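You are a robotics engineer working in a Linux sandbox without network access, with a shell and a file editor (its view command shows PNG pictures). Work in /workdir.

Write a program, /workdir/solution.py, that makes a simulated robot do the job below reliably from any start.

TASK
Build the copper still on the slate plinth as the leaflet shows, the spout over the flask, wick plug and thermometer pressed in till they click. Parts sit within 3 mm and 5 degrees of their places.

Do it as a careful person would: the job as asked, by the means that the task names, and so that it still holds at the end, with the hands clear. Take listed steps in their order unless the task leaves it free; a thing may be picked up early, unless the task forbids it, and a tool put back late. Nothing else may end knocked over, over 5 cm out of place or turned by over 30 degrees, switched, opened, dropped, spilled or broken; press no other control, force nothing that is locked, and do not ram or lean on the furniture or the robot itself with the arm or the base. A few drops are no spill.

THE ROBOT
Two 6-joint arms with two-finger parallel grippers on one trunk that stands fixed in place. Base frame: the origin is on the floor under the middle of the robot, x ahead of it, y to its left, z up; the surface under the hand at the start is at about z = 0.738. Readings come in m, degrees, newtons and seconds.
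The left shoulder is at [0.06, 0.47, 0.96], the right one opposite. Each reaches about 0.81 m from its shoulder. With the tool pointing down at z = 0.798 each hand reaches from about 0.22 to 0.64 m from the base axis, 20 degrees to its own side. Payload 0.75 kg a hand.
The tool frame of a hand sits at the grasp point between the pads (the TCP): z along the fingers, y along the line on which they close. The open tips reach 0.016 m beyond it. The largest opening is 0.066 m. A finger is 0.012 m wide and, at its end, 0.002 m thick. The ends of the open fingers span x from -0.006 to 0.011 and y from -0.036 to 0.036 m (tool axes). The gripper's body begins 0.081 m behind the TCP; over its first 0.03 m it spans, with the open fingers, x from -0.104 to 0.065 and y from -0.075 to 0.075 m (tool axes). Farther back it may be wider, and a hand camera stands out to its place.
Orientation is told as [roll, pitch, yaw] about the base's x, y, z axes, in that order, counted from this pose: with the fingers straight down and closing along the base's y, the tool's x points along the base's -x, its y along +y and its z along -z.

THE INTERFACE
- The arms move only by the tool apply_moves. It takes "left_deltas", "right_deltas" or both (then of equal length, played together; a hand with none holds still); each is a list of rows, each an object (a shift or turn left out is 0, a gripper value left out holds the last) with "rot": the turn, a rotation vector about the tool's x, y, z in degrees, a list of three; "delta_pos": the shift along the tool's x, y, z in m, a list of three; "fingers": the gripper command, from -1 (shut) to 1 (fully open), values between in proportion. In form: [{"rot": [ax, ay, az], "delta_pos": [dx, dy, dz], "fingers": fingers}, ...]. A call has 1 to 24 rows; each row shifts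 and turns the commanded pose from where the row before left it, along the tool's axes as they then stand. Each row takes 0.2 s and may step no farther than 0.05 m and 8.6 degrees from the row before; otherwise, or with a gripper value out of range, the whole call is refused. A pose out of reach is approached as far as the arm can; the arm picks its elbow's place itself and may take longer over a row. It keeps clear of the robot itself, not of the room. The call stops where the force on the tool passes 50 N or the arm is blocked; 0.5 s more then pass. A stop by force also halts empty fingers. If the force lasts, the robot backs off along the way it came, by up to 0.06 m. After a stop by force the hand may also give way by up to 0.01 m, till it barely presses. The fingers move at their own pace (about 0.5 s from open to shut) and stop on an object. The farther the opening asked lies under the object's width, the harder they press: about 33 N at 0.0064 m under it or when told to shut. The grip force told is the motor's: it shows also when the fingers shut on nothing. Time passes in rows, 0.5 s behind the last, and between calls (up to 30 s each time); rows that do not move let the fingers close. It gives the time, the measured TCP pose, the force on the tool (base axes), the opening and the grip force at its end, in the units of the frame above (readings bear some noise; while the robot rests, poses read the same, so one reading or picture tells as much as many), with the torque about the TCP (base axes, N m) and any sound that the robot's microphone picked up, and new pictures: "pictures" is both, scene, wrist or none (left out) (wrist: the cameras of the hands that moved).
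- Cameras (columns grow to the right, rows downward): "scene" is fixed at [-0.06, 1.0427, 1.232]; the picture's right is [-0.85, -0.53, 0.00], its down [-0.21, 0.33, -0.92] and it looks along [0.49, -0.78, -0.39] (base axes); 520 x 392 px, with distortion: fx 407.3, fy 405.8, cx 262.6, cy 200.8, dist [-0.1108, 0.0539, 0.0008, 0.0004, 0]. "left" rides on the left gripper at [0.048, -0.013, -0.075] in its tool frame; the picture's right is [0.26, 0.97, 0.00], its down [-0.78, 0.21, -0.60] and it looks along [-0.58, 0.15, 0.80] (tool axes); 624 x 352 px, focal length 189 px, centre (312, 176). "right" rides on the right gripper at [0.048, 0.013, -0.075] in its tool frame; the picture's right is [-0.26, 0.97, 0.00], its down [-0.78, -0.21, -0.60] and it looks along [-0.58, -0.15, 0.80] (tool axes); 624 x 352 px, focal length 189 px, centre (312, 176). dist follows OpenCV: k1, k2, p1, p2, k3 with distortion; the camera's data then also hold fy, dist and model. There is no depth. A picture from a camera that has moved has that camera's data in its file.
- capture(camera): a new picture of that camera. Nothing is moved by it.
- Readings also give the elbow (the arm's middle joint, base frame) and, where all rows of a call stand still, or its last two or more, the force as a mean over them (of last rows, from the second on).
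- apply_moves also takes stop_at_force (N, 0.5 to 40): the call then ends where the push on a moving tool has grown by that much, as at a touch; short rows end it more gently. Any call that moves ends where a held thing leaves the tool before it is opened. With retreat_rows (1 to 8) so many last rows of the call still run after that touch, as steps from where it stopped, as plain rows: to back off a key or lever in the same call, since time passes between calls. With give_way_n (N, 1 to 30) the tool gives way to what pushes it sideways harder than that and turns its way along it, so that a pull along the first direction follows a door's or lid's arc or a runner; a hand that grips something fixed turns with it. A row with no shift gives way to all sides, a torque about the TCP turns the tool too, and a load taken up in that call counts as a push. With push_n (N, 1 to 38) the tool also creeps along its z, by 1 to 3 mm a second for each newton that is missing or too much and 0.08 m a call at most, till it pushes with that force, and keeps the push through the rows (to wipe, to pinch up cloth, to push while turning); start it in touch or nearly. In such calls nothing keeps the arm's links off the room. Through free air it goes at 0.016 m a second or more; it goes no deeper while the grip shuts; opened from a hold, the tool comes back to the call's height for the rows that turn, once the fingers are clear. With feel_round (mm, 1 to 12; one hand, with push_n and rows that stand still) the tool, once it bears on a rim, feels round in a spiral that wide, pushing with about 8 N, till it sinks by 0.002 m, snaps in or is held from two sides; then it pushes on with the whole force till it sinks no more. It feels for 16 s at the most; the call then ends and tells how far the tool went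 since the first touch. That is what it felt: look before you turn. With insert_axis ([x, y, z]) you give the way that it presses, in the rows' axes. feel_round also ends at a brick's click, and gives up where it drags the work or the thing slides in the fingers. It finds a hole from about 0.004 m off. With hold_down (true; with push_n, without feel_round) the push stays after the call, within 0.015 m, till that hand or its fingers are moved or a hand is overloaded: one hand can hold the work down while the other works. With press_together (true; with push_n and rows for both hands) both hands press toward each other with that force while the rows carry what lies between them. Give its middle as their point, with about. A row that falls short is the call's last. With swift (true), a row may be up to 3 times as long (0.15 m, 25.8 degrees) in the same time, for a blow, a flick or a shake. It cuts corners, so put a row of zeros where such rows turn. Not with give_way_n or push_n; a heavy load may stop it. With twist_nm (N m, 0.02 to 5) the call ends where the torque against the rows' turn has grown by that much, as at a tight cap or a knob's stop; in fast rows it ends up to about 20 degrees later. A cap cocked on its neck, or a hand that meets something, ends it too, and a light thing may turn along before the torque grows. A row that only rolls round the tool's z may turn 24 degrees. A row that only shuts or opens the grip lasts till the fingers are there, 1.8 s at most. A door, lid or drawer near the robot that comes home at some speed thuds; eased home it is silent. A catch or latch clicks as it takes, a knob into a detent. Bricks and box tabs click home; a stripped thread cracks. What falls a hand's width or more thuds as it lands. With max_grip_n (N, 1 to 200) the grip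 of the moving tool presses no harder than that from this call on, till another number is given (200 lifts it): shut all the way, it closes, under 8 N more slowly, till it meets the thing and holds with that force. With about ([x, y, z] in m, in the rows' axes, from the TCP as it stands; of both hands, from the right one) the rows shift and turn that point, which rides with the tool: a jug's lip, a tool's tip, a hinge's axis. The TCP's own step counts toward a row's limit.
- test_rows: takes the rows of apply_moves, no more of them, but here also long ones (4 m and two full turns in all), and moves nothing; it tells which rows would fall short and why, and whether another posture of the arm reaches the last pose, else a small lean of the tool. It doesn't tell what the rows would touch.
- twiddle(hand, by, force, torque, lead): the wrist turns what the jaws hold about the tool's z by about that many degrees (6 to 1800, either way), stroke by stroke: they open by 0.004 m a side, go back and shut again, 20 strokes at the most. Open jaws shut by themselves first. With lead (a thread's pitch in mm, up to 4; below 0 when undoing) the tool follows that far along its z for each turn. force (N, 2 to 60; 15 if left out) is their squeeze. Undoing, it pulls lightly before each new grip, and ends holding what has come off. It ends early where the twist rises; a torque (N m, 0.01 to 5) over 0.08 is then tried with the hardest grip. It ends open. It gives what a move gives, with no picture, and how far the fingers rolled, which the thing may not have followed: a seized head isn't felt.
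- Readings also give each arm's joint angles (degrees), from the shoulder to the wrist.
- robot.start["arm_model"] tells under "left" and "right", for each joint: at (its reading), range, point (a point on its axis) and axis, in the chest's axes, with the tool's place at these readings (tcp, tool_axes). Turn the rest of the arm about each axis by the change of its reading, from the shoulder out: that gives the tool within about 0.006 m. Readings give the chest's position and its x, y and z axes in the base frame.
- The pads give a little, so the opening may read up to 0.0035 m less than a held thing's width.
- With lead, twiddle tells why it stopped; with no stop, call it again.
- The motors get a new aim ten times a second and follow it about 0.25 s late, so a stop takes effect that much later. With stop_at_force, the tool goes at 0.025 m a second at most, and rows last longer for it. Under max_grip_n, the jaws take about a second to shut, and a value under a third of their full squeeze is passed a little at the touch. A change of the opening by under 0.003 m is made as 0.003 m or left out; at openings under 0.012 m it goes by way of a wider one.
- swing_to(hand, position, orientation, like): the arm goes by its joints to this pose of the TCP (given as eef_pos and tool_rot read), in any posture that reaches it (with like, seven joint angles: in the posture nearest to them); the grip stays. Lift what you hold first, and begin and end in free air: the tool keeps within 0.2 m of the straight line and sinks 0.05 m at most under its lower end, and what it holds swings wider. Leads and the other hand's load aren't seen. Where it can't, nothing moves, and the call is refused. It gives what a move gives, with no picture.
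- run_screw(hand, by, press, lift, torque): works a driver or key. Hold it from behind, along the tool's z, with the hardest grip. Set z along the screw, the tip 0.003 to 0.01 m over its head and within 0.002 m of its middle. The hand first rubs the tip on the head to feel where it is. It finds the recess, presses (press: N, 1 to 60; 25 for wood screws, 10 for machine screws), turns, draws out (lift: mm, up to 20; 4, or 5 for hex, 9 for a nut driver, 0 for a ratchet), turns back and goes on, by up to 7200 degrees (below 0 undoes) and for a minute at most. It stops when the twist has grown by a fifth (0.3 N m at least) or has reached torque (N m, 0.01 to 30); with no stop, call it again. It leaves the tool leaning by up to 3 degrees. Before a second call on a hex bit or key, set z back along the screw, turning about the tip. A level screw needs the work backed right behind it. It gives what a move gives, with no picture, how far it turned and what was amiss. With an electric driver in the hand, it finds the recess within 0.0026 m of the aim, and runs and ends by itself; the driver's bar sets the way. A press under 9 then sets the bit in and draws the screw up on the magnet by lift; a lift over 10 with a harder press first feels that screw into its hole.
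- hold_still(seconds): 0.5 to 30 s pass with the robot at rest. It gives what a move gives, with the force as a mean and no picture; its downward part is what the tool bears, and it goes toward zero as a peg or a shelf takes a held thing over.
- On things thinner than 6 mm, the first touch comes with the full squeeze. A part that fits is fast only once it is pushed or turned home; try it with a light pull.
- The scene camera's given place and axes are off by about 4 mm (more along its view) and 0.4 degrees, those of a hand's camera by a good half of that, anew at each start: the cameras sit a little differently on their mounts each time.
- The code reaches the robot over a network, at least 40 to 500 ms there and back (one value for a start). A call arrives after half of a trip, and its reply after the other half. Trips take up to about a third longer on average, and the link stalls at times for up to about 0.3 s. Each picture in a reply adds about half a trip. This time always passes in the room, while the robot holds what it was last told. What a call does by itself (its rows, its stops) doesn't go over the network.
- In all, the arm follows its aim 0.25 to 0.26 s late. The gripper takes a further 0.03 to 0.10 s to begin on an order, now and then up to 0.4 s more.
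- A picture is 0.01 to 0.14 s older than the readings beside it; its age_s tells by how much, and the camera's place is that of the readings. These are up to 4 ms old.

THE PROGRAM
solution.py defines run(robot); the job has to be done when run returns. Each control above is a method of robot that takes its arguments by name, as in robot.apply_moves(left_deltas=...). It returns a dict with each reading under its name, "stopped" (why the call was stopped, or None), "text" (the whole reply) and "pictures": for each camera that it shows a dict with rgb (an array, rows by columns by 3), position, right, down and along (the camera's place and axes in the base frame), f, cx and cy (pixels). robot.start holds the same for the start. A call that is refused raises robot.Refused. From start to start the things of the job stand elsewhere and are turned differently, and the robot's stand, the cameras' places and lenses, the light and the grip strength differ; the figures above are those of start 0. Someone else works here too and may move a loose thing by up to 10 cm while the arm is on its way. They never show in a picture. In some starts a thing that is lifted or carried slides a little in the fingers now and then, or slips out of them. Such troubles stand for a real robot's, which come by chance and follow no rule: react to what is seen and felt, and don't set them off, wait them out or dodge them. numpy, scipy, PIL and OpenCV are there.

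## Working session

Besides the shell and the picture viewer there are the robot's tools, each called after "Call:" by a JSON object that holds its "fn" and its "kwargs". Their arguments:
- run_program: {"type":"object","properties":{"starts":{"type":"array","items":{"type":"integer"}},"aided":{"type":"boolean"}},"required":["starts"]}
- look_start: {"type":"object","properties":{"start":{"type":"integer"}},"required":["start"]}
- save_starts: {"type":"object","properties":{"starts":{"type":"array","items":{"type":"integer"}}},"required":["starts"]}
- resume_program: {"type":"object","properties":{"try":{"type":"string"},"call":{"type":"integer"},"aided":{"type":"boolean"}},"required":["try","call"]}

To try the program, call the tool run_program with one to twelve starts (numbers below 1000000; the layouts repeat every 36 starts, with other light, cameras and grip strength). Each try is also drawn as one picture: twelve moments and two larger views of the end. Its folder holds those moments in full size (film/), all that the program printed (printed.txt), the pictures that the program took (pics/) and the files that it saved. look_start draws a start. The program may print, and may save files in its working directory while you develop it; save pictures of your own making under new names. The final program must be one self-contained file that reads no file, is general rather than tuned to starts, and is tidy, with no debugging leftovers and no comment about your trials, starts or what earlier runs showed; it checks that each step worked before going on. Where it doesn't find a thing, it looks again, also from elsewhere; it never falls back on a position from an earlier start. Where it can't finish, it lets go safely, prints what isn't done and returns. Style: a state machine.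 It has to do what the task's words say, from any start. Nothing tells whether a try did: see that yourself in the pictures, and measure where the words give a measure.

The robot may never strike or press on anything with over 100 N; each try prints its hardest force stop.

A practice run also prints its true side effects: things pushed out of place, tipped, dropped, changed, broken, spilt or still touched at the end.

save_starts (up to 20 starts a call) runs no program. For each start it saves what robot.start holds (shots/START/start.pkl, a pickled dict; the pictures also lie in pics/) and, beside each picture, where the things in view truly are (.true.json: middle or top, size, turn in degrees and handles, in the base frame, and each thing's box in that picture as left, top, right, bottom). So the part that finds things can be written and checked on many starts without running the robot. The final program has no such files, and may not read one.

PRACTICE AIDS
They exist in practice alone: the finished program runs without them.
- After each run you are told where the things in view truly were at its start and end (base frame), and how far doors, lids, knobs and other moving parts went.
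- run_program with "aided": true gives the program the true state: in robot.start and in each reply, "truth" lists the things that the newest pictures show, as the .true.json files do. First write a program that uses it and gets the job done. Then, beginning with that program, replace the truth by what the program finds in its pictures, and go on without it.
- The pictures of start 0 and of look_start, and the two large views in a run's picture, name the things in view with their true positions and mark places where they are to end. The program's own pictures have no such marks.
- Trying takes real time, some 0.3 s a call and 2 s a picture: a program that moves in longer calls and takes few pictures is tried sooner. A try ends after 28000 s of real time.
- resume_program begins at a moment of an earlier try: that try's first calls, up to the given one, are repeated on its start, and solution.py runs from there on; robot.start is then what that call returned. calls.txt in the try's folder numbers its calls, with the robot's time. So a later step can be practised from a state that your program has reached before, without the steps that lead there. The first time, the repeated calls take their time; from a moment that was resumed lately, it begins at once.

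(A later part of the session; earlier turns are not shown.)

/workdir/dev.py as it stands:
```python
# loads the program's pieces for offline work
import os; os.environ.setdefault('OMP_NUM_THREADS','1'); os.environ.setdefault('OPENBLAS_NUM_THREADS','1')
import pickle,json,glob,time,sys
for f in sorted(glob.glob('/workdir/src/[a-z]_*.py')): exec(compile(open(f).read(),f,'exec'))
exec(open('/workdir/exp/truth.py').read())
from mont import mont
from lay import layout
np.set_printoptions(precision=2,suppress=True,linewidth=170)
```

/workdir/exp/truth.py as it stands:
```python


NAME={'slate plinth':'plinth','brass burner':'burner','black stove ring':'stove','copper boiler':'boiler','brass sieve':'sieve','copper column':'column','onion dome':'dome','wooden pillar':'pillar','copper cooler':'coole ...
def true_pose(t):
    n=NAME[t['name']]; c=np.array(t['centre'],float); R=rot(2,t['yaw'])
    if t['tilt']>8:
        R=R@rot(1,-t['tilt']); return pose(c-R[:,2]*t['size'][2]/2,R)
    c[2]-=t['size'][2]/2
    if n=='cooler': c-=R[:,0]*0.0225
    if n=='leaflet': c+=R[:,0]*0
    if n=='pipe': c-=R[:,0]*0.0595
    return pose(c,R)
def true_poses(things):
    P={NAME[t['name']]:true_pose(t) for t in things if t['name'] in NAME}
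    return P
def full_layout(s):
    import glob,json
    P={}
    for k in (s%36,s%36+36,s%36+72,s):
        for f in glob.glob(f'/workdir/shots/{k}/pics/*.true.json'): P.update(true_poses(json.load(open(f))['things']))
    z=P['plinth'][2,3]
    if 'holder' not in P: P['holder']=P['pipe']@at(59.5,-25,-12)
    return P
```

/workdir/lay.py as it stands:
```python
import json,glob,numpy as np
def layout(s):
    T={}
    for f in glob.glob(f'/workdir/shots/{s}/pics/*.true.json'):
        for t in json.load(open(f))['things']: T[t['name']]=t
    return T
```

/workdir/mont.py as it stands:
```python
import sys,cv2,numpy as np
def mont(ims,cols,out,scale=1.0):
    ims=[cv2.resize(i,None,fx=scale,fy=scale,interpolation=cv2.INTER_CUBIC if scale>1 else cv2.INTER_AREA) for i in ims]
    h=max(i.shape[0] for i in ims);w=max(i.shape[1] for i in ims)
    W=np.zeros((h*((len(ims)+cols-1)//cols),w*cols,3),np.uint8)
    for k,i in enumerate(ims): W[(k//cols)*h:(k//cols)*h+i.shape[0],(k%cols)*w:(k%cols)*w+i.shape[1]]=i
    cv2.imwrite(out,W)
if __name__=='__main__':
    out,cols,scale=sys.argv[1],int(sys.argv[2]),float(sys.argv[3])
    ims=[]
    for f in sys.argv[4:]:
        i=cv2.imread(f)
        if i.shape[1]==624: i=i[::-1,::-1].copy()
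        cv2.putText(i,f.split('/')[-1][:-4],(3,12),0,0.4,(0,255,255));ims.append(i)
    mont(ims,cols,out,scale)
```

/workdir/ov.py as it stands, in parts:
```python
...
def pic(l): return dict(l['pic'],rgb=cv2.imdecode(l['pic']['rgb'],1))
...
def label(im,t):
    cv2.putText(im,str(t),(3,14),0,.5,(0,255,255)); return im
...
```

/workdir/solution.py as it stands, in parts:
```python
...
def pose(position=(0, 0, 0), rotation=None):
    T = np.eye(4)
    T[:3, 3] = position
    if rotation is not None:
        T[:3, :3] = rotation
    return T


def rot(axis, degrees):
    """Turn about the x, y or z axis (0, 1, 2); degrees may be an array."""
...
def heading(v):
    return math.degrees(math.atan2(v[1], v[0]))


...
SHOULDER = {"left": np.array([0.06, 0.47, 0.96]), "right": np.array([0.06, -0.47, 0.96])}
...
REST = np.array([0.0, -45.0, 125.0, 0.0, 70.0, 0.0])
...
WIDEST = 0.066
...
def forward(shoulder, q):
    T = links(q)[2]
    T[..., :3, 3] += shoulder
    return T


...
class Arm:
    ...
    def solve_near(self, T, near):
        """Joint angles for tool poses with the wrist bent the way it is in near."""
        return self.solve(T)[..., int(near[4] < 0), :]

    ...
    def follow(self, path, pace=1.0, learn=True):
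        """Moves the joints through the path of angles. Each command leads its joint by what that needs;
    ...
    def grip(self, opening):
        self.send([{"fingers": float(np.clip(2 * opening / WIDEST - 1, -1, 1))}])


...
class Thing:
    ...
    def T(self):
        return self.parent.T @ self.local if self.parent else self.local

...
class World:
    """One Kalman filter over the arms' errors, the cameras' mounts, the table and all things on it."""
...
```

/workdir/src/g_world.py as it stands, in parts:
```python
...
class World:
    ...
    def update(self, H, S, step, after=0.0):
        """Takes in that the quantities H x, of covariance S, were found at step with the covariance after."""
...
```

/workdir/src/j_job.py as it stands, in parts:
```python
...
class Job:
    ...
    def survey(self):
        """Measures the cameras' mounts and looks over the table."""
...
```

View /workdir/v/o.png

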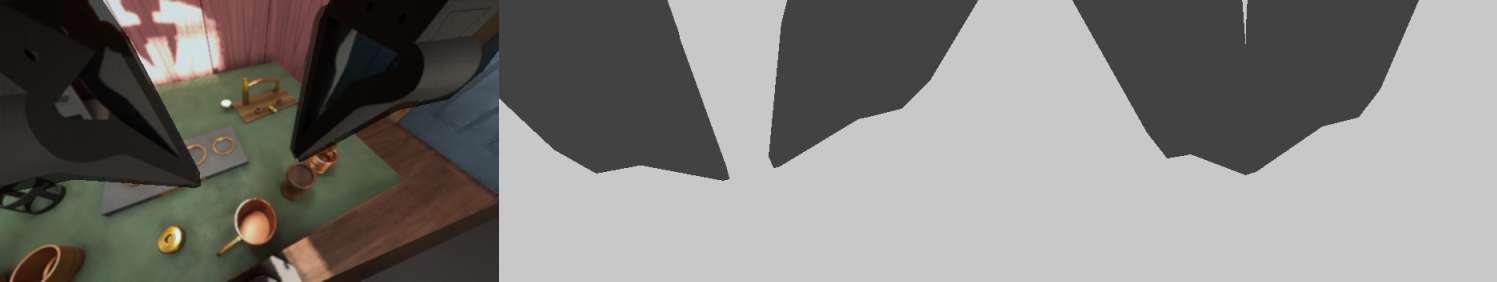

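```bash
cd /workdir && cat > exp/surveyrec.py <<'E'

import pickle, os
def run(robot):
    W=World(robot); out=dict(start={k:v for k,v in robot.start.items() if k!='pictures'},views=[],mount={})
    enc=lambda p: dict(p,rgb=cv2.imencode('.png',p['rgb'])[1])
    for arm in W.arms:
        arm.grip(WIDEST); arm.follow([REST])
    for arm in W.arms:
        s=1 if arm.hand=='left' else -1
        for x,y,p in [(0.27,0.42,0),(0.40,0.42,0),(0.53,0.40,10),(0.53,0.20,15),(0.50,0.03,28),(0.38,0.02,0),(0.39,0.2,0),(0.27,0.16,0)]:
            g=np.array([x,s*y,.965]); h=heading(g-arm.shoulder)
            q=arm.solve_near(pose(g,rot(2,h)@rot(1,180-p)@rot(2,h+s*15)),REST); arm.follow([q])
            r=robot.capture(camera=arm.hand)
            out['views'].append(dict(hand=arm.hand,q=[a.q for a in W.arms],opening=[a.opening for a in W.arms],pic=enc(r['pictures'][arm.hand]),truth=r.get('truth')))
        arm.follow([REST])
    pickle.dump(out,open('survey.pkl','wb'))
E
cat src/[a-i]_*.py exp/surveyrec.py > solution.py; python - <<'E'
from dev import *
class R: start=pickle.load(open('shots/0/start.pkl','rb'))
W=World(R)
for arm in W.arms:
    s=1 if arm.hand=='left' else -1
    for x,y,p in [(0.27,0.42,0),(0.40,0.42,0),(0.53,0.40,10),(0.53,0.20,15),(0.50,0.03,28),(0.38,0.02,0),(0.39,0.2,0),(0.27,0.16,0)]:
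        g=np.array([x,s*y,.965]); h=heading(g-arm.shoulder); T=pose(g,rot(2,h)@rot(1,180-p)@rot(2,h+s*15))
        print(arm.solve_near(T,REST),(T@arm.camera.local)[:3,0],(T@arm.camera.local)[:3,2])
print(forward(SHOULDER['left'],REST)[:3,3])
import glob
for k in range(0,36,3):
    S=pickle.load(open(f'shots/{k}/start.pkl','rb')); print(S['left_eef_pos'],S['right_eef_pos'])
E
```

```text
[-13.39 -24.4  132.5    0.    71.9    1.61] [0. 1. 0.] [ 0.6 -0.  -0.8]
[ -8.37  -0.15 108.68   0.    71.47   6.63] [0. 1. 0.] [ 0.6 -0.  -0.8]
[-8.47 17.59 85.13  0.   67.28  6.53] [ 0.01  1.   -0.02] [ 0.73 -0.02 -0.69]
[-29.88  27.78  69.77   0.    67.44 -14.88] [ 0.02  0.99 -0.13] [ 0.76 -0.1  -0.64]
[-45.    37.21  56.85   0.    57.94 -30.  ] [ 0.06  0.94 -0.33] [ 0.83 -0.23 -0.51]
[-54.58  44.87  38.53   0.    96.61 -39.58] [0. 1. 0.] [ 0.6 -0.  -0.8]
[-39.29  14.8   88.68   0.    76.52 -24.29] [0. 1. 0.] [ 0.6 -0.  -0.8]
[-55.89   5.35 101.76   0.    72.88 -40.89] [0. 1. 0.] [ 0.6 -0.  -0.8]
[ 13.39 -24.4  132.5    0.    71.9   -1.61] [-0.  1. -0.] [ 0.6  0.  -0.8]
[  8.37  -0.15 108.68   0.    71.47  -6.63] [-0.  1. -0.] [ 0.6  0.  -0.8]
[ 8.47 17.59 85.13  0.   67.28 -6.53] [-0.01  1.    0.02] [ 0.73  0.02 -0.69]
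[29.88 27.78 69.77  0.   67.44 14.88] [-0.02  0.99  0.13] [ 0.76  0.1  -0.64]
[45.   37.21 56.85  0.   57.94 30.  ] [-0.06  0.94  0.33] [ 0.83  0.23 -0.51]
[54.58 44.87 38.53  0.   96.61 39.58] [-0.  1. -0.] [ 0.6  0.  -0.8]
[39.29 14.8  88.68  0.   76.52 24.29] [-0.  1. -0.] [ 0.6  0.  -0.8]
[ 55.89   5.35 101.76   0.    72.88  40.89] [-0.  1. -0.] [ 0.6  0.  -0.8]
[0.29 0.47 1.09]
[0.3283, 0.3012, 0.9853] [0.2882, -0.0039, 0.9937]
[0.3418, 0.0861, 0.9974] [0.3489, -0.229, 1.0295]
[0.4216, 0.3452, 1.0063] [0.3419, -0.086, 1.0361]
[0.3359, 0.1058, 1.0283] [0.4067, -0.2904, 1.0255]
[0.3737, 0.1861, 1.0081] [0.3856, -0.1559, 0.9576]
[0.3208, 0.1476, 1.0256] [0.3455, -0.0706, 1.0105]
[0.3721, 0.1886, 0.9912] [0.3277, -0.1275, 1.0229]
[0.407, 0.2417, 0.9786] [0.3351, -0.1088, 0.9964]
[0.3901, 0.2685, 1.0365] [0.2819, -0.0613, 0.9477]
[0.3442, 0.0746, 1.0044] [0.3526, -0.2227, 0.9908]
[0.3037, 0.1809, 1.0809] [0.2698, -0.1015, 1.0596]
[0.333, 0.1167, 1.0154] [0.3245, -0.1375, 1.0075]
```

```bash
cd /workdir && sed -i 's/(0.38,0.02,0)/(0.38,0.02,12)/' exp/surveyrec.py && cat src/[a-i]_*.py exp/surveyrec.py > solution.py
```

```text
(no output)
```

Call:
{"fn": "run_program", "kwargs": {"starts": [38,39,41,42,43,46,52,53,55,57,60,67], "aided": true}}

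```text
start 38: the program ran to its end; ended at 44 s after 38 calls; force stops 0; side effects: none; picture: runs/017_start38/film.png
truly, at the start (base frame, m): slate plinth middle [0.611, -0.056, 0.759], turned 18.0 degrees; brass burner middle [0.63, 0.17, 0.76], turned -3.0 degrees; black stove ring middle [0.631, 0.336, 0.775], turned 23.0 degrees; copper boiler middle [0.517, 0.28, 0.786], turned -97.0 degrees; brass sieve middle [0.576, 0.085, 0.763], turned 72.0 degrees; copper column middle [0.33, -0.013, 0.771], turned -100.0 degrees; onion dome middle [0.493, 0.391, 0.778], turned 76.0 degrees; wooden pillar middle [0.408, -0.313, 0.787], turned -103.0 degrees; copper cooler middle [0.414, -0.441, 0.787], turned 111.0 degrees; cooling coil middle [0.39, -0.126, 0.793], turned -71.0 degrees; receiving flask middle [0.63, -0.326, 0.777], turned -122.0 degrees; swan neck pipe middle [0.551, -0.289, 0.799], turned -87.0 degrees; wick plug middle [0.7, -0.325, 0.755], turned -97.0 degrees; round thermometer middle [0.434, -0.234, 0.759], turned -137.0 degrees; pipe holder middle [0.526, -0.291, 0.779], turned -87.0 degrees
truly, at the end (base frame, m): slate plinth middle [0.611, -0.056, 0.759], turned 18.0 degrees; brass burner middle [0.63, 0.17, 0.76], turned -3.0 degrees; black stove ring middle [0.631, 0.336, 0.775], turned 23.0 degrees; copper boiler middle [0.517, 0.28, 0.786], turned -97.0 degrees; brass sieve middle [0.576, 0.085, 0.763], turned 72.0 degrees; copper column middle [0.33, -0.013, 0.771], turned -100.0 degrees; onion dome middle [0.493, 0.391, 0.778], turned 76.0 degrees; wooden pillar middle [0.408, -0.313, 0.787], turned -103.0 degrees; copper cooler middle [0.414, -0.441, 0.787], turned 111.0 degrees; cooling coil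 middle [0.39, -0.126, 0.793], turned -71.0 degrees; receiving flask middle [0.63, -0.326, 0.777], turned -122.0 degrees; swan neck pipe middle [0.551, -0.289, 0.799], turned -87.0 degrees; wick plug middle [0.7, -0.325, 0.755], turned -97.0 degrees; round thermometer middle [0.434, -0.234, 0.759], turned -137.0 degrees; knurled spindle middle [0.461, 0.509, 0.796], turned -86.0 degrees; black hand wheel middle [0.376, 0.51, 0.762], turned -86.0 degrees

start 39: the program ran to its end; ended at 40 s after 38 calls; force stops 0; side effects: none; picture: runs/017_start39/film.png
truly, at the start (base frame, m): slate plinth middle [0.627, -0.101, 0.748], turned 12.0 degrees; brass burner middle [0.564, 0.164, 0.749], turned 154.0 degrees; black stove ring middle [0.382, -0.036, 0.764], turned -109.0 degrees; copper boiler middle [0.486, 0.278, 0.775], turned 123.0 degrees; brass sieve middle [0.304, 0.08, 0.752], turned 146.0 degrees; copper column middle [0.443, 0.131, 0.76], turned -9.0 degrees; onion dome middle [0.325, 0.228, 0.767], turned 170.0 degrees; wooden pillar middle [0.378, -0.273, 0.776], turned -18.0 degrees; copper cooler middle [0.289, -0.425, 0.776], turned -119.0 degrees; cooling coil middle [0.387, -0.133, 0.782], turned 47.0 degrees; receiving flask middle [0.408, -0.371, 0.766], turned -174.0 degrees; swan neck pipe middle [0.569, -0.349, 0.788], turned -64.0 degrees; wick plug middle [0.55, -0.466, 0.752], turned 78.0 degrees; round thermometer middle [0.415, -0.486, 0.748], turned -60.0 degrees; pipe holder middle [0.546, -0.36, 0.768], turned -64.0 degrees
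truly, at the end (base frame, m): slate plinth middle [0.627, -0.101, 0.748], turned 12.0 degrees; brass burner middle [0.564, 0.164, 0.749], turned 154.0 degrees; black stove ring middle [0.382, -0.036, 0.764], turned -109.0 degrees; copper boiler middle [0.486, 0.278, 0.775], turned 123.0 degrees; brass sieve middle [0.304, 0.08, 0.752], turned 146.0 degrees; copper column middle [0.443, 0.131, 0.76], turned -9.0 degrees; onion dome middle [0.325, 0.228, 0.767], turned 170.0 degrees; wooden pillar middle [0.378, -0.273, 0.776], turned -18.0 degrees; copper cooler middle [0.289, -0.425, 0.776], turned -119.0 degrees; cooling coil middle [0.387, -0.133, 0.782], turned 47.0 degrees; receiving flask middle [0.408, -0.371, 0.766], turned -174.0 degrees; swan neck pipe middle [0.569, -0.349, 0.788], turned -64.0 degrees; wick plug middle [0.55, -0.466, 0.752], turned 78.0 degrees; round thermometer middle [0.415, -0.486, 0.748], turned -60.0 degrees; knurled spindle middle [0.433, 0.476, 0.785], turned -91.0 degrees; black hand wheel middle [0.348, 0.484, 0.751], turned -91.0 degrees

start 41: the program ran to its end; ended at 45 s after 38 calls; force stops 0; side effects: none; picture: runs/017_start41/film.png
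truly, at the start (base frame, m): slate plinth middle [0.516, -0.037, 0.762], turned -97.0 degrees; brass burner middle [0.357, 0.086, 0.762], turned -143.0 degrees; black stove ring middle [0.365, 0.232, 0.777], turned -30.0 degrees; copper boiler middle [0.518, 0.4, 0.788], turned -162.0 degrees; brass sieve middle [0.311, -0.05, 0.766], turned -84.0 degrees; copper column middle [0.287, 0.323, 0.773], turned -7.0 degrees; onion dome middle [0.347, 0.438, 0.78], turned 0.0 degrees; wooden pillar middle [0.261, -0.244, 0.789], turned 154.0 degrees; copper cooler middle [0.223, -0.357, 0.79], turned -93.0 degrees; cooling coil middle [0.394, -0.031, 0.795], turned -95.0 degrees; receiving flask middle [0.318, -0.326, 0.78], turned -164.0 degrees; swan neck pipe middle [0.457, -0.341, 0.801], turned -96.0 degrees; wick plug middle [0.585, -0.325, 0.758], turned 116.0 degrees; round thermometer middle [0.382, -0.454, 0.764], turned 174.0 degrees; pipe holder middle [0.432, -0.339, 0.781], turned -96.0 degrees; knurled spindle middle [0.377, 0.532, 0.799], turned -91.0 degrees
truly, at the end (base frame, m): slate plinth middle [0.516, -0.037, 0.762], turned -97.0 degrees; brass burner middle [0.357, 0.086, 0.762], turned -143.0 degrees; black stove ring middle [0.365, 0.232, 0.777], turned -30.0 degrees; copper boiler middle [0.518, 0.4, 0.788], turned -162.0 degrees; brass sieve middle [0.311, -0.05, 0.766], turned -84.0 degrees; copper column middle [0.287, 0.323, 0.773], turned -7.0 degrees; onion dome middle [0.347, 0.438, 0.78], turned 0.0 degrees; wooden pillar middle [0.261, -0.244, 0.789], turned 154.0 degrees; copper cooler middle [0.223, -0.357, 0.79], turned -93.0 degrees; cooling coil middle [0.394, -0.031, 0.795], turned -95.0 degrees; receiving flask middle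 [0.318, -0.326, 0.78], turned -164.0 degrees; swan neck pipe middle [0.457, -0.341, 0.801], turned -96.0 degrees; wick plug middle [0.585, -0.325, 0.758], turned 116.0 degrees; round thermometer middle [0.382, -0.454, 0.764], turned 174.0 degrees; knurled spindle middle [0.377, 0.532, 0.799], turned -91.0 degrees; black hand wheel middle [0.292, 0.54, 0.764], turned -91.0 degrees

start 42: the program ran to its end; ended at 46 s after 38 calls; force stops 0; side effects: none; picture: runs/017_start42/film.png
truly, at the start (base frame, m): slate plinth middle [0.637, 0.095, 0.761], turned -4.0 degrees; brass burner middle [0.362, 0.433, 0.762], turned -60.0 degrees; black stove ring middle [0.351, 0.238, 0.777], turned -129.0 degrees; copper boiler middle [0.534, 0.32, 0.788], turned -14.0 degrees; brass sieve middle [0.318, 0.017, 0.765], turned 101.0 degrees; copper column middle [0.399, 0.126, 0.773], turned 67.0 degrees; onion dome middle [0.326, 0.351, 0.78], turned 104.0 degrees; wooden pillar middle [0.443, -0.188, 0.789], turned 169.0 degrees; copper cooler middle [0.325, -0.193, 0.789], turned -174.0 degrees; cooling coil middle [0.374, -0.361, 0.795], turned 104.0 degrees; receiving flask middle [0.344, -0.276, 0.779], turned -74.0 degrees; swan neck pipe middle [0.663, -0.232, 0.801], turned -74.0 degrees; wick plug middle [0.416, 0.038, 0.757], turned -64.0 degrees; round thermometer middle [0.646, -0.352, 0.761], turned 44.0 degrees; knurled spindle middle [0.411, 0.564, 0.798], turned -86.0 degrees; pipe holder middle [0.639, -0.239, 0.781], turned -74.0 degrees
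truly, at the end (base frame, m): slate plinth middle [0.637, 0.095, 0.761], turned -4.0 degrees; brass burner middle [0.362, 0.433, 0.762], turned -60.0 degrees; black stove ring middle [0.351, 0.238, 0.777], turned -129.0 degrees; copper boiler middle [0.534, 0.32, 0.788], turned -14.0 degrees; brass sieve middle [0.318, 0.017, 0.765], turned 101.0 degrees; copper column middle [0.399, 0.126, 0.773], turned 67.0 degrees; onion dome middle [0.326, 0.351, 0.78], turned 104.0 degrees; wooden pillar middle [0.443, -0.188, 0.789], turned 169.0 degrees; copper cooler middle [0.325, -0.193, 0.789], turned -174.0 degrees; cooling coil middle [0.374, -0.361, 0.795], turned 104.0 degrees; receiving flask middle [0.344, -0.276, 0.779], turned -74.0 degrees; swan neck pipe middle [0.663, -0.232, 0.801], turned -74.0 degrees; wick plug middle [0.416, 0.038, 0.757], turned -64.0 degrees; round thermometer middle [0.646, -0.352, 0.761], turned 44.0 degrees; knurled spindle middle [0.411, 0.564, 0.798], turned -86.0 degrees; black hand wheel middle [0.326, 0.565, 0.764], turned -86.0 degrees

start 43: the program ran to its end; ended at 44 s after 38 calls; force stops 0; side effects: none; picture: runs/017_start43/film.png
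truly, at the start (base frame, m): slate plinth middle [0.494, 0.022, 0.759], turned 86.0 degrees; brass burner middle [0.342, 0.085, 0.759], turned -8.0 degrees; black stove ring middle [0.636, 0.022, 0.774], turned -132.0 degrees; copper boiler middle [0.593, 0.241, 0.785], turned 78.0 degrees; brass sieve middle [0.386, 0.278, 0.763], turned -62.0 degrees; copper column middle [0.577, 0.359, 0.77], turned -59.0 degrees; onion dome middle [0.345, 0.376, 0.777], turned -41.0 degrees; wooden pillar middle [0.325, -0.017, 0.786], turned 133.0 degrees; copper cooler middle [0.321, -0.421, 0.787], turned -16.0 degrees; cooling coil middle [0.38, -0.26, 0.792], turned 60.0 degrees; receiving flask middle [0.617, -0.466, 0.776], turned 133.0 degrees; swan neck pipe middle [0.507, -0.338, 0.798], turned -94.0 degrees; wick plug middle [0.637, -0.259, 0.755], turned -176.0 degrees; round thermometer middle [0.598, -0.198, 0.759], turned 49.0 degrees; pipe holder middle [0.482, -0.336, 0.778], turned -94.0 degrees
truly, at the end (base frame, m): slate plinth middle [0.494, 0.022, 0.759], turned 86.0 degrees; brass burner middle [0.342, 0.085, 0.759], turned -8.0 degrees; black stove ring middle [0.636, 0.022, 0.774], turned -132.0 degrees; copper boiler middle [0.593, 0.241, 0.785], turned 78.0 degrees; brass sieve middle [0.386, 0.278, 0.763], turned -62.0 degrees; copper column middle [0.577, 0.359, 0.77], turned -59.0 degrees; onion dome middle [0.345, 0.376, 0.777], turned -41.0 degrees; wooden pillar middle [0.325, -0.017, 0.786], turned 133.0 degrees; copper cooler middle [0.321, -0.421, 0.787], turned -16.0 degrees; cooling coil middle [0.38, -0.26, 0.792], turned 60.0 degrees; receiving flask middle [0.617, -0.466, 0.776], turned 133.0 degrees; swan neck pipe middle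 [0.507, -0.338, 0.798], turned -94.0 degrees; wick plug middle [0.637, -0.259, 0.755], turned -176.0 degrees; round thermometer middle [0.598, -0.198, 0.759], turned 49.0 degrees; black hand wheel middle [0.424, 0.511, 0.761], turned -96.0 degrees; knurled spindle middle [0.508, 0.495, 0.796], turned -96.0 degrees

start 46: the program ran to its end; ended at 44 s after 38 calls; force stops 0; side effects: none; picture: runs/017_start46/film.png
truly, at the start (base frame, m): slate plinth middle [0.461, 0.116, 0.759], turned -178.0 degrees; brass burner middle [0.275, 0.292, 0.759], turned 98.0 degrees; black stove ring middle [0.257, 0.482, 0.774], turned -137.0 degrees; copper boiler middle [0.43, 0.45, 0.785], turned -89.0 degrees; brass sieve middle [0.43, 0.359, 0.763], turned 179.0 degrees; copper column middle [0.414, 0.263, 0.77], turned 107.0 degrees; onion dome middle [0.238, 0.381, 0.777], turned -64.0 degrees; wooden pillar middle [0.223, 0.159, 0.786], turned -28.0 degrees; copper cooler middle [0.39, -0.117, 0.787], turned 9.0 degrees; cooling coil middle [0.554, -0.013, 0.792], turned 4.0 degrees; receiving flask middle [0.379, -0.266, 0.776], turned 154.0 degrees; swan neck pipe middle [0.624, -0.167, 0.798], turned -70.0 degrees; wick plug middle [0.289, -0.064, 0.755], turned 32.0 degrees; round thermometer middle [0.488, -0.022, 0.759], turned 63.0 degrees; knurled spindle middle [0.335, 0.62, 0.796], turned -85.0 degrees; leaflet middle [0.637, 0.507, 0.878], turned -83.0 degrees
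truly, at the end (base frame, m): slate plinth middle [0.461, 0.116, 0.759], turned -178.0 degrees; brass burner middle [0.275, 0.292, 0.759], turned 98.0 degrees; black stove ring middle [0.257, 0.482, 0.774], turned -137.0 degrees; copper boiler middle [0.43, 0.45, 0.785], turned -89.0 degrees; brass sieve middle [0.43, 0.359, 0.763], turned 179.0 degrees; copper column middle [0.414, 0.263, 0.77], turned 107.0 degrees; onion dome middle [0.238, 0.381, 0.777], turned -64.0 degrees; wooden pillar middle [0.223, 0.159, 0.786], turned -28.0 degrees; copper cooler middle [0.39, -0.117, 0.787], turned 9.0 degrees; cooling coil middle [0.554, -0.013, 0.792], turned 4.0 degrees; receiving flask middle [0.379, -0.266, 0.776], turned 154.0 degrees; swan neck pipe middle [0.624, -0.167, 0.798], turned -70.0 degrees; wick plug middle [0.289, -0.064, 0.755], turned 32.0 degrees; round thermometer middle [0.488, -0.022, 0.759], turned 63.0 degrees; knurled spindle middle [0.335, 0.62, 0.796], turned -85.0 degrees; black hand wheel middle [0.25, 0.62, 0.761], turned -85.0 degrees

start 52: the program ran to its end; ended at 47 s after 38 calls; force stops 0; side effects: none; picture: runs/017_start52/film.png
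truly, at the start (base frame, m): slate plinth middle [0.478, -0.062, 0.756], turned 172.0 degrees; brass burner middle [0.366, 0.101, 0.756], turned 3.0 degrees; black stove ring middle [0.536, 0.133, 0.771], turned 40.0 degrees; copper boiler middle [0.372, 0.188, 0.782], turned 8.0 degrees; brass sieve middle [0.264, -0.112, 0.76], turned -5.0 degrees; copper column middle [0.517, 0.275, 0.767], turned -155.0 degrees; onion dome middle [0.298, 0.346, 0.774], turned 85.0 degrees; wooden pillar middle [0.446, -0.258, 0.783], turned 40.0 degrees; copper cooler middle [0.25, -0.462, 0.784], turned -93.0 degrees; cooling coil middle [0.235, -0.354, 0.789], turned -131.0 degrees; receiving flask middle [0.238, -0.255, 0.773], turned 11.0 degrees; swan neck pipe middle [0.476, -0.434, 0.795], turned -97.0 degrees; wick plug middle [0.386, -0.399, 0.752], turned 167.0 degrees; round thermometer middle [0.564, -0.342, 0.756], turned 6.0 degrees; pipe holder middle [0.451, -0.432, 0.775], turned -97.0 degrees
truly, at the end (base frame, m): slate plinth middle [0.478, -0.062, 0.756], turned 172.0 degrees; brass burner middle [0.366, 0.101, 0.756], turned 3.0 degrees; black stove ring middle [0.536, 0.133, 0.771], turned 40.0 degrees; copper boiler middle [0.372, 0.188, 0.782], turned 8.0 degrees; brass sieve middle [0.264, -0.112, 0.76], turned -5.0 degrees; copper column middle [0.517, 0.275, 0.767], turned -155.0 degrees; onion dome middle [0.298, 0.346, 0.774], turned 85.0 degrees; wooden pillar middle [0.446, -0.258, 0.783], turned 40.0 degrees; copper cooler middle [0.25, -0.462, 0.784], turned -93.0 degrees; cooling coil middle [0.235, -0.354, 0.789], turned -131.0 degrees; receiving flask middle [0.238, -0.255, 0.773], turned 11.0 degrees; swan neck pipe middle [0.476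, -0.434, 0.795], turned -97.0 degrees; wick plug middle [0.386, -0.399, 0.752], turned 167.0 degrees; round thermometer middle [0.564, -0.342, 0.756], turned 6.0 degrees; knurled spindle middle [0.402, 0.451, 0.793], turned -93.0 degrees; black hand wheel middle [0.318, 0.462, 0.758], turned -93.0 degrees

start 53: the program ran to its end; ended at 42 s after 38 calls; force stops 0; side effects: none; picture: runs/017_start53/film.png
truly, at the start (base frame, m): slate plinth middle [0.597, -0.105, 0.763], turned -176.0 degrees; brass burner middle [0.476, 0.042, 0.764], turned 8.0 degrees; black stove ring middle [0.456, 0.221, 0.779], turned -122.0 degrees; copper boiler middle [0.654, 0.362, 0.79], turned -100.0 degrees; brass sieve middle [0.531, 0.305, 0.767], turned -147.0 degrees; copper column middle [0.67, 0.036, 0.775], turned -114.0 degrees; onion dome middle [0.447, 0.329, 0.782], turned 101.0 degrees; wooden pillar middle [0.447, -0.235, 0.791], turned -144.0 degrees; copper cooler middle [0.338, -0.437, 0.791], turned 49.0 degrees; cooling coil middle [0.427, -0.335, 0.797], turned -90.0 degrees; receiving flask middle [0.454, -0.44, 0.781], turned -33.0 degrees; swan neck pipe middle [0.602, -0.364, 0.803], turned -86.0 degrees; wick plug middle [0.508, -0.261, 0.759], turned -92.0 degrees; round thermometer middle [0.692, -0.329, 0.763], turned -145.0 degrees
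truly, at the end (base frame, m): slate plinth middle [0.597, -0.105, 0.763], turned -176.0 degrees; brass burner middle [0.476, 0.042, 0.764], turned 8.0 degrees; black stove ring middle [0.456, 0.221, 0.779], turned -122.0 degrees; copper boiler middle [0.654, 0.362, 0.79], turned -100.0 degrees; brass sieve middle [0.531, 0.305, 0.767], turned -147.0 degrees; copper column middle [0.67, 0.036, 0.775], turned -114.0 degrees; onion dome middle [0.447, 0.329, 0.782], turned 101.0 degrees; wooden pillar middle [0.447, -0.235, 0.791], turned -144.0 degrees; copper cooler middle [0.338, -0.437, 0.791], turned 49.0 degrees; cooling coil middle [0.427, -0.335, 0.797], turned -90.0 degrees; receiving flask middle [0.454, -0.44, 0.781], turned -33.0 degrees; swan neck pipe middle [0.602, -0.364, 0.803], turned -86.0 degrees; wick plug middle [0.508, -0.261, 0.759], turned -92.0 degrees; black hand wheel middle [0.465, 0.498, 0.766], turned -95.0 degrees; knurled spindle middle [0.55, 0.484, 0.8], turned -95.0 degrees; black thumb nut middle [0.472, 0.576, 0.767], turned -95.0 degrees

start 55: the program ran to its end; ended at 58 s after 38 calls; force stops 0; side effects: none; picture: runs/017_start55/film.png
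truly, at the start (base frame, m): slate plinth middle [0.618, -0.115, 0.75], turned 30.0 degrees; brass burner middle [0.364, -0.053, 0.751], turned 179.0 degrees; black stove ring middle [0.407, 0.203, 0.766], turned -91.0 degrees; copper boiler middle [0.511, 0.185, 0.777], turned -107.0 degrees; brass sieve middle [0.397, 0.068, 0.754], turned -129.0 degrees; copper column middle [0.655, 0.15, 0.762], turned 169.0 degrees; onion dome middle [0.488, 0.302, 0.769], turned 57.0 degrees; wooden pillar middle [0.371, -0.241, 0.778], turned -104.0 degrees; copper cooler middle [0.348, -0.37, 0.778], turned -11.0 degrees; cooling coil middle [0.326, -0.467, 0.784], turned 12.0 degrees; receiving flask middle [0.687, -0.376, 0.768], turned -167.0 degrees; swan neck pipe middle [0.557, -0.39, 0.79], turned -92.0 degrees; wick plug middle [0.668, -0.287, 0.746], turned 101.0 degrees; round thermometer middle [0.42, -0.518, 0.75], turned -116.0 degrees; pipe holder middle [0.532, -0.39, 0.77], turned -92.0 degrees
truly, at the end (base frame, m): slate plinth middle [0.618, -0.115, 0.75], turned 30.0 degrees; brass burner middle [0.364, -0.053, 0.751], turned 179.0 degrees; black stove ring middle [0.407, 0.203, 0.766], turned -91.0 degrees; copper boiler middle [0.511, 0.185, 0.777], turned -107.0 degrees; brass sieve middle [0.397, 0.068, 0.754], turned -129.0 degrees; copper column middle [0.655, 0.15, 0.762], turned 169.0 degrees; onion dome middle [0.488, 0.302, 0.769], turned 57.0 degrees; wooden pillar middle [0.371, -0.241, 0.778], turned -104.0 degrees; copper cooler middle [0.348, -0.37, 0.778], turned -11.0 degrees; cooling coil middle [0.326, -0.467, 0.784], turned 12.0 degrees; receiving flask middle [0.687, -0.376, 0.768], turned -167.0 degrees; swan neck pipe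 middle [0.557, -0.39, 0.79], turned -92.0 degrees; wick plug middle [0.668, -0.287, 0.746], turned 101.0 degrees; round thermometer middle [0.42, -0.518, 0.75], turned -116.0 degrees; black hand wheel middle [0.427, 0.447, 0.753], turned -94.0 degrees; black thumb nut middle [0.433, 0.524, 0.754], turned -94.0 degrees

start 57: the program ran to its end; ended at 48 s after 38 calls; force stops 0; side effects: none; picture: runs/017_start57/film.png
truly, at the start (base frame, m): slate plinth middle [0.632, -0.08, 0.754], turned -157.0 degrees; brass burner middle [0.276, 0.138, 0.755], turned -159.0 degrees; black stove ring middle [0.364, 0.069, 0.77], turned 76.0 degrees; copper boiler middle [0.516, 0.304, 0.781], turned 16.0 degrees; brass sieve middle [0.389, 0.286, 0.758], turned -45.0 degrees; copper column middle [0.304, -0.131, 0.766], turned -170.0 degrees; onion dome middle [0.296, 0.318, 0.773], turned 106.0 degrees; wooden pillar middle [0.282, -0.262, 0.782], turned -172.0 degrees; copper cooler middle [0.307, -0.487, 0.782], turned -119.0 degrees; cooling coil middle [0.368, -0.275, 0.788], turned -27.0 degrees; receiving flask middle [0.68, -0.398, 0.772], turned 36.0 degrees; swan neck pipe middle [0.506, -0.432, 0.794], turned -101.0 degrees; wick plug middle [0.422, -0.054, 0.75], turned 160.0 degrees; round thermometer middle [0.356, -0.39, 0.754], turned -57.0 degrees; knurled spindle middle [0.414, 0.417, 0.791], turned -92.0 degrees; black hand wheel middle [0.329, 0.427, 0.757], turned -92.0 degrees
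truly, at the end (base frame, m): slate plinth middle [0.632, -0.08, 0.754], turned -157.0 degrees; brass burner middle [0.276, 0.138, 0.755], turned -159.0 degrees; black stove ring middle [0.364, 0.069, 0.77], turned 76.0 degrees; copper boiler middle [0.516, 0.304, 0.781], turned 16.0 degrees; brass sieve middle [0.389, 0.286, 0.758], turned -45.0 degrees; copper column middle [0.304, -0.131, 0.766], turned -170.0 degrees; onion dome middle [0.296, 0.318, 0.773], turned 106.0 degrees; wooden pillar middle [0.282, -0.262, 0.782], turned -172.0 degrees; copper cooler middle [0.307, -0.487, 0.782], turned -119.0 degrees; cooling coil middle [0.368, -0.275, 0.788], turned -27.0 degrees; receiving flask middle [0.68, -0.398, 0.772], turned 36.0 degrees; swan neck pipe middle [0.506, -0.432, 0.794], turned -101.0 degrees; wick plug middle [0.422, -0.054, 0.75], turned 160.0 degrees; round thermometer middle [0.356, -0.39, 0.754], turned -57.0 degrees; knurled spindle middle [0.414, 0.417, 0.791], turned -92.0 degrees; black thumb nut middle [0.331, 0.505, 0.758], turned -92.0 degrees

start 60: the program ran to its end; ended at 51 s after 38 calls; force stops 0; side effects: none; picture: runs/017_start60/film.png
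truly, at the start (base frame, m): slate plinth middle [0.526, 0.07, 0.747], turned 0.0 degrees; brass burner middle [0.323, 0.016, 0.747], turned 155.0 degrees; black stove ring middle [0.318, 0.369, 0.762], turned 162.0 degrees; copper boiler middle [0.46, 0.45, 0.773], turned 113.0 degrees; brass sieve middle [0.321, 0.233, 0.751], turned 159.0 degrees; copper column middle [0.452, 0.341, 0.758], turned 78.0 degrees; onion dome middle [0.346, 0.473, 0.765], turned 60.0 degrees; wooden pillar middle [0.308, 0.097, 0.774], turned 88.0 degrees; copper cooler middle [0.372, -0.274, 0.775], turned -20.0 degrees; cooling coil middle [0.325, -0.102, 0.78], turned -3.0 degrees; receiving flask middle [0.426, -0.063, 0.764], turned -177.0 degrees; swan neck pipe middle [0.55, -0.229, 0.786], turned -92.0 degrees; wick plug middle [0.509, -0.243, 0.751], turned 98.0 degrees; round thermometer middle [0.579, -0.047, 0.747], turned -106.0 degrees; leaflet middle [0.648, 0.417, 0.866], turned -92.0 degrees; knurled spindle middle [0.369, 0.608, 0.784], turned -88.0 degrees
truly, at the end (base frame, m): slate plinth middle [0.526, 0.07, 0.747], turned 0.0 degrees; brass burner middle [0.323, 0.016, 0.747], turned 155.0 degrees; black stove ring middle [0.318, 0.369, 0.762], turned 162.0 degrees; copper boiler middle [0.46, 0.45, 0.773], turned 113.0 degrees; brass sieve middle [0.321, 0.233, 0.751], turned 159.0 degrees; copper column middle [0.452, 0.341, 0.758], turned 78.0 degrees; onion dome middle [0.346, 0.473, 0.765], turned 60.0 degrees; wooden pillar middle [0.308, 0.097, 0.774], turned 88.0 degrees; copper cooler middle [0.372, -0.274, 0.775], turned -20.0 degrees; cooling coil middle [0.325, -0.102, 0.78], turned -3.0 degrees; receiving flask middle [0.426, -0.063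, 0.764], turned -177.0 degrees; swan neck pipe middle [0.55, -0.229, 0.786], turned -92.0 degrees; wick plug middle [0.509, -0.243, 0.751], turned 98.0 degrees; round thermometer middle [0.579, -0.047, 0.747], turned -106.0 degrees; knurled spindle middle [0.369, 0.608, 0.784], turned -88.0 degrees; black hand wheel middle [0.284, 0.612, 0.749], turned -88.0 degrees

start 67: the program ran to its end; ended at 44 s after 38 calls; force stops 0; side effects: none; picture: runs/017_start67/film.png
truly, at the start (base frame, m): slate plinth middle [0.461, 0.095, 0.756], turned -86.0 degrees; brass burner middle [0.341, 0.215, 0.756], turned -62.0 degrees; black stove ring middle [0.444, 0.314, 0.771], turned -13.0 degrees; copper boiler middle [0.661, 0.145, 0.782], turned -44.0 degrees; brass sieve middle [0.279, 0.123, 0.76], turned 98.0 degrees; copper column middle [0.444, 0.531, 0.767], turned 52.0 degrees; onion dome middle [0.413, 0.403, 0.774], turned -91.0 degrees; wooden pillar middle [0.484, -0.174, 0.783], turned 131.0 degrees; copper cooler middle [0.309, -0.292, 0.784], turned -169.0 degrees; cooling coil middle [0.343, -0.042, 0.789], turned -113.0 degrees; receiving flask middle [0.53, -0.29, 0.773], turned -108.0 degrees; swan neck pipe middle [0.683, -0.149, 0.795], turned -105.0 degrees; wick plug middle [0.254, -0.089, 0.752], turned 119.0 degrees; round thermometer middle [0.561, 0.093, 0.756], turned 121.0 degrees; leaflet middle [0.684, 0.501, 0.875], turned -85.0 degrees; knurled spindle middle [0.389, 0.64, 0.793], turned -87.0 degrees
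truly, at the end (base frame, m): slate plinth middle [0.461, 0.095, 0.756], turned -86.0 degrees; brass burner middle [0.341, 0.215, 0.756], turned -62.0 degrees; black stove ring middle [0.444, 0.314, 0.771], turned -13.0 degrees; copper boiler middle [0.661, 0.145, 0.782], turned -44.0 degrees; brass sieve middle [0.279, 0.123, 0.76], turned 98.0 degrees; copper column middle [0.444, 0.531, 0.767], turned 52.0 degrees; onion dome middle [0.413, 0.403, 0.774], turned -91.0 degrees; wooden pillar middle [0.484, -0.174, 0.783], turned 131.0 degrees; copper cooler middle [0.309, -0.292, 0.784], turned -169.0 degrees; cooling coil middle [0.343, -0.042, 0.789], turned -113.0 degrees; receiving flask middle [0.53, -0.29, 0.773], turned -108.0 degrees; swan neck pipe middle [0.683, -0.149, 0.795], turned -105.0 degrees; wick plug middle [0.254, -0.089, 0.752], turned 119.0 degrees; round thermometer middle [0.561, 0.093, 0.756], turned 121.0 degrees; knurled spindle middle [0.389, 0.64, 0.793], turned -87.0 degrees; black hand wheel middle [0.304, 0.643, 0.758], turned -87.0 degrees
```

```bash
cd /workdir && cat > sv.py <<'E'
from ov import *
def svload(k):
    D=pickle.load(open(glob.glob(f'/workdir/runs/*_start{k}/survey.pkl')[-1],'rb'))
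    D['truth']={}; D['raw']={}
    for v in D['views']:
        v['pic']=pic(v); D['truth'].update(true_poses(v['truth'])); D['raw'].update({NAME.get(t['name'],t['name']):t for t in v['truth']})
    return D
STARTS=[38,39,41,42,43,46,52,53,55,57,60,67]
if __name__=='__main__':
    D=svload(sys.argv[1]); mont([label(v['pic']['rgb'][::-1,::-1,::-1].copy(),i) for i,v in enumerate(D['views'])],4,'v/o.png',.75)
E
python sv.py 38
```

```text
(no output)
```

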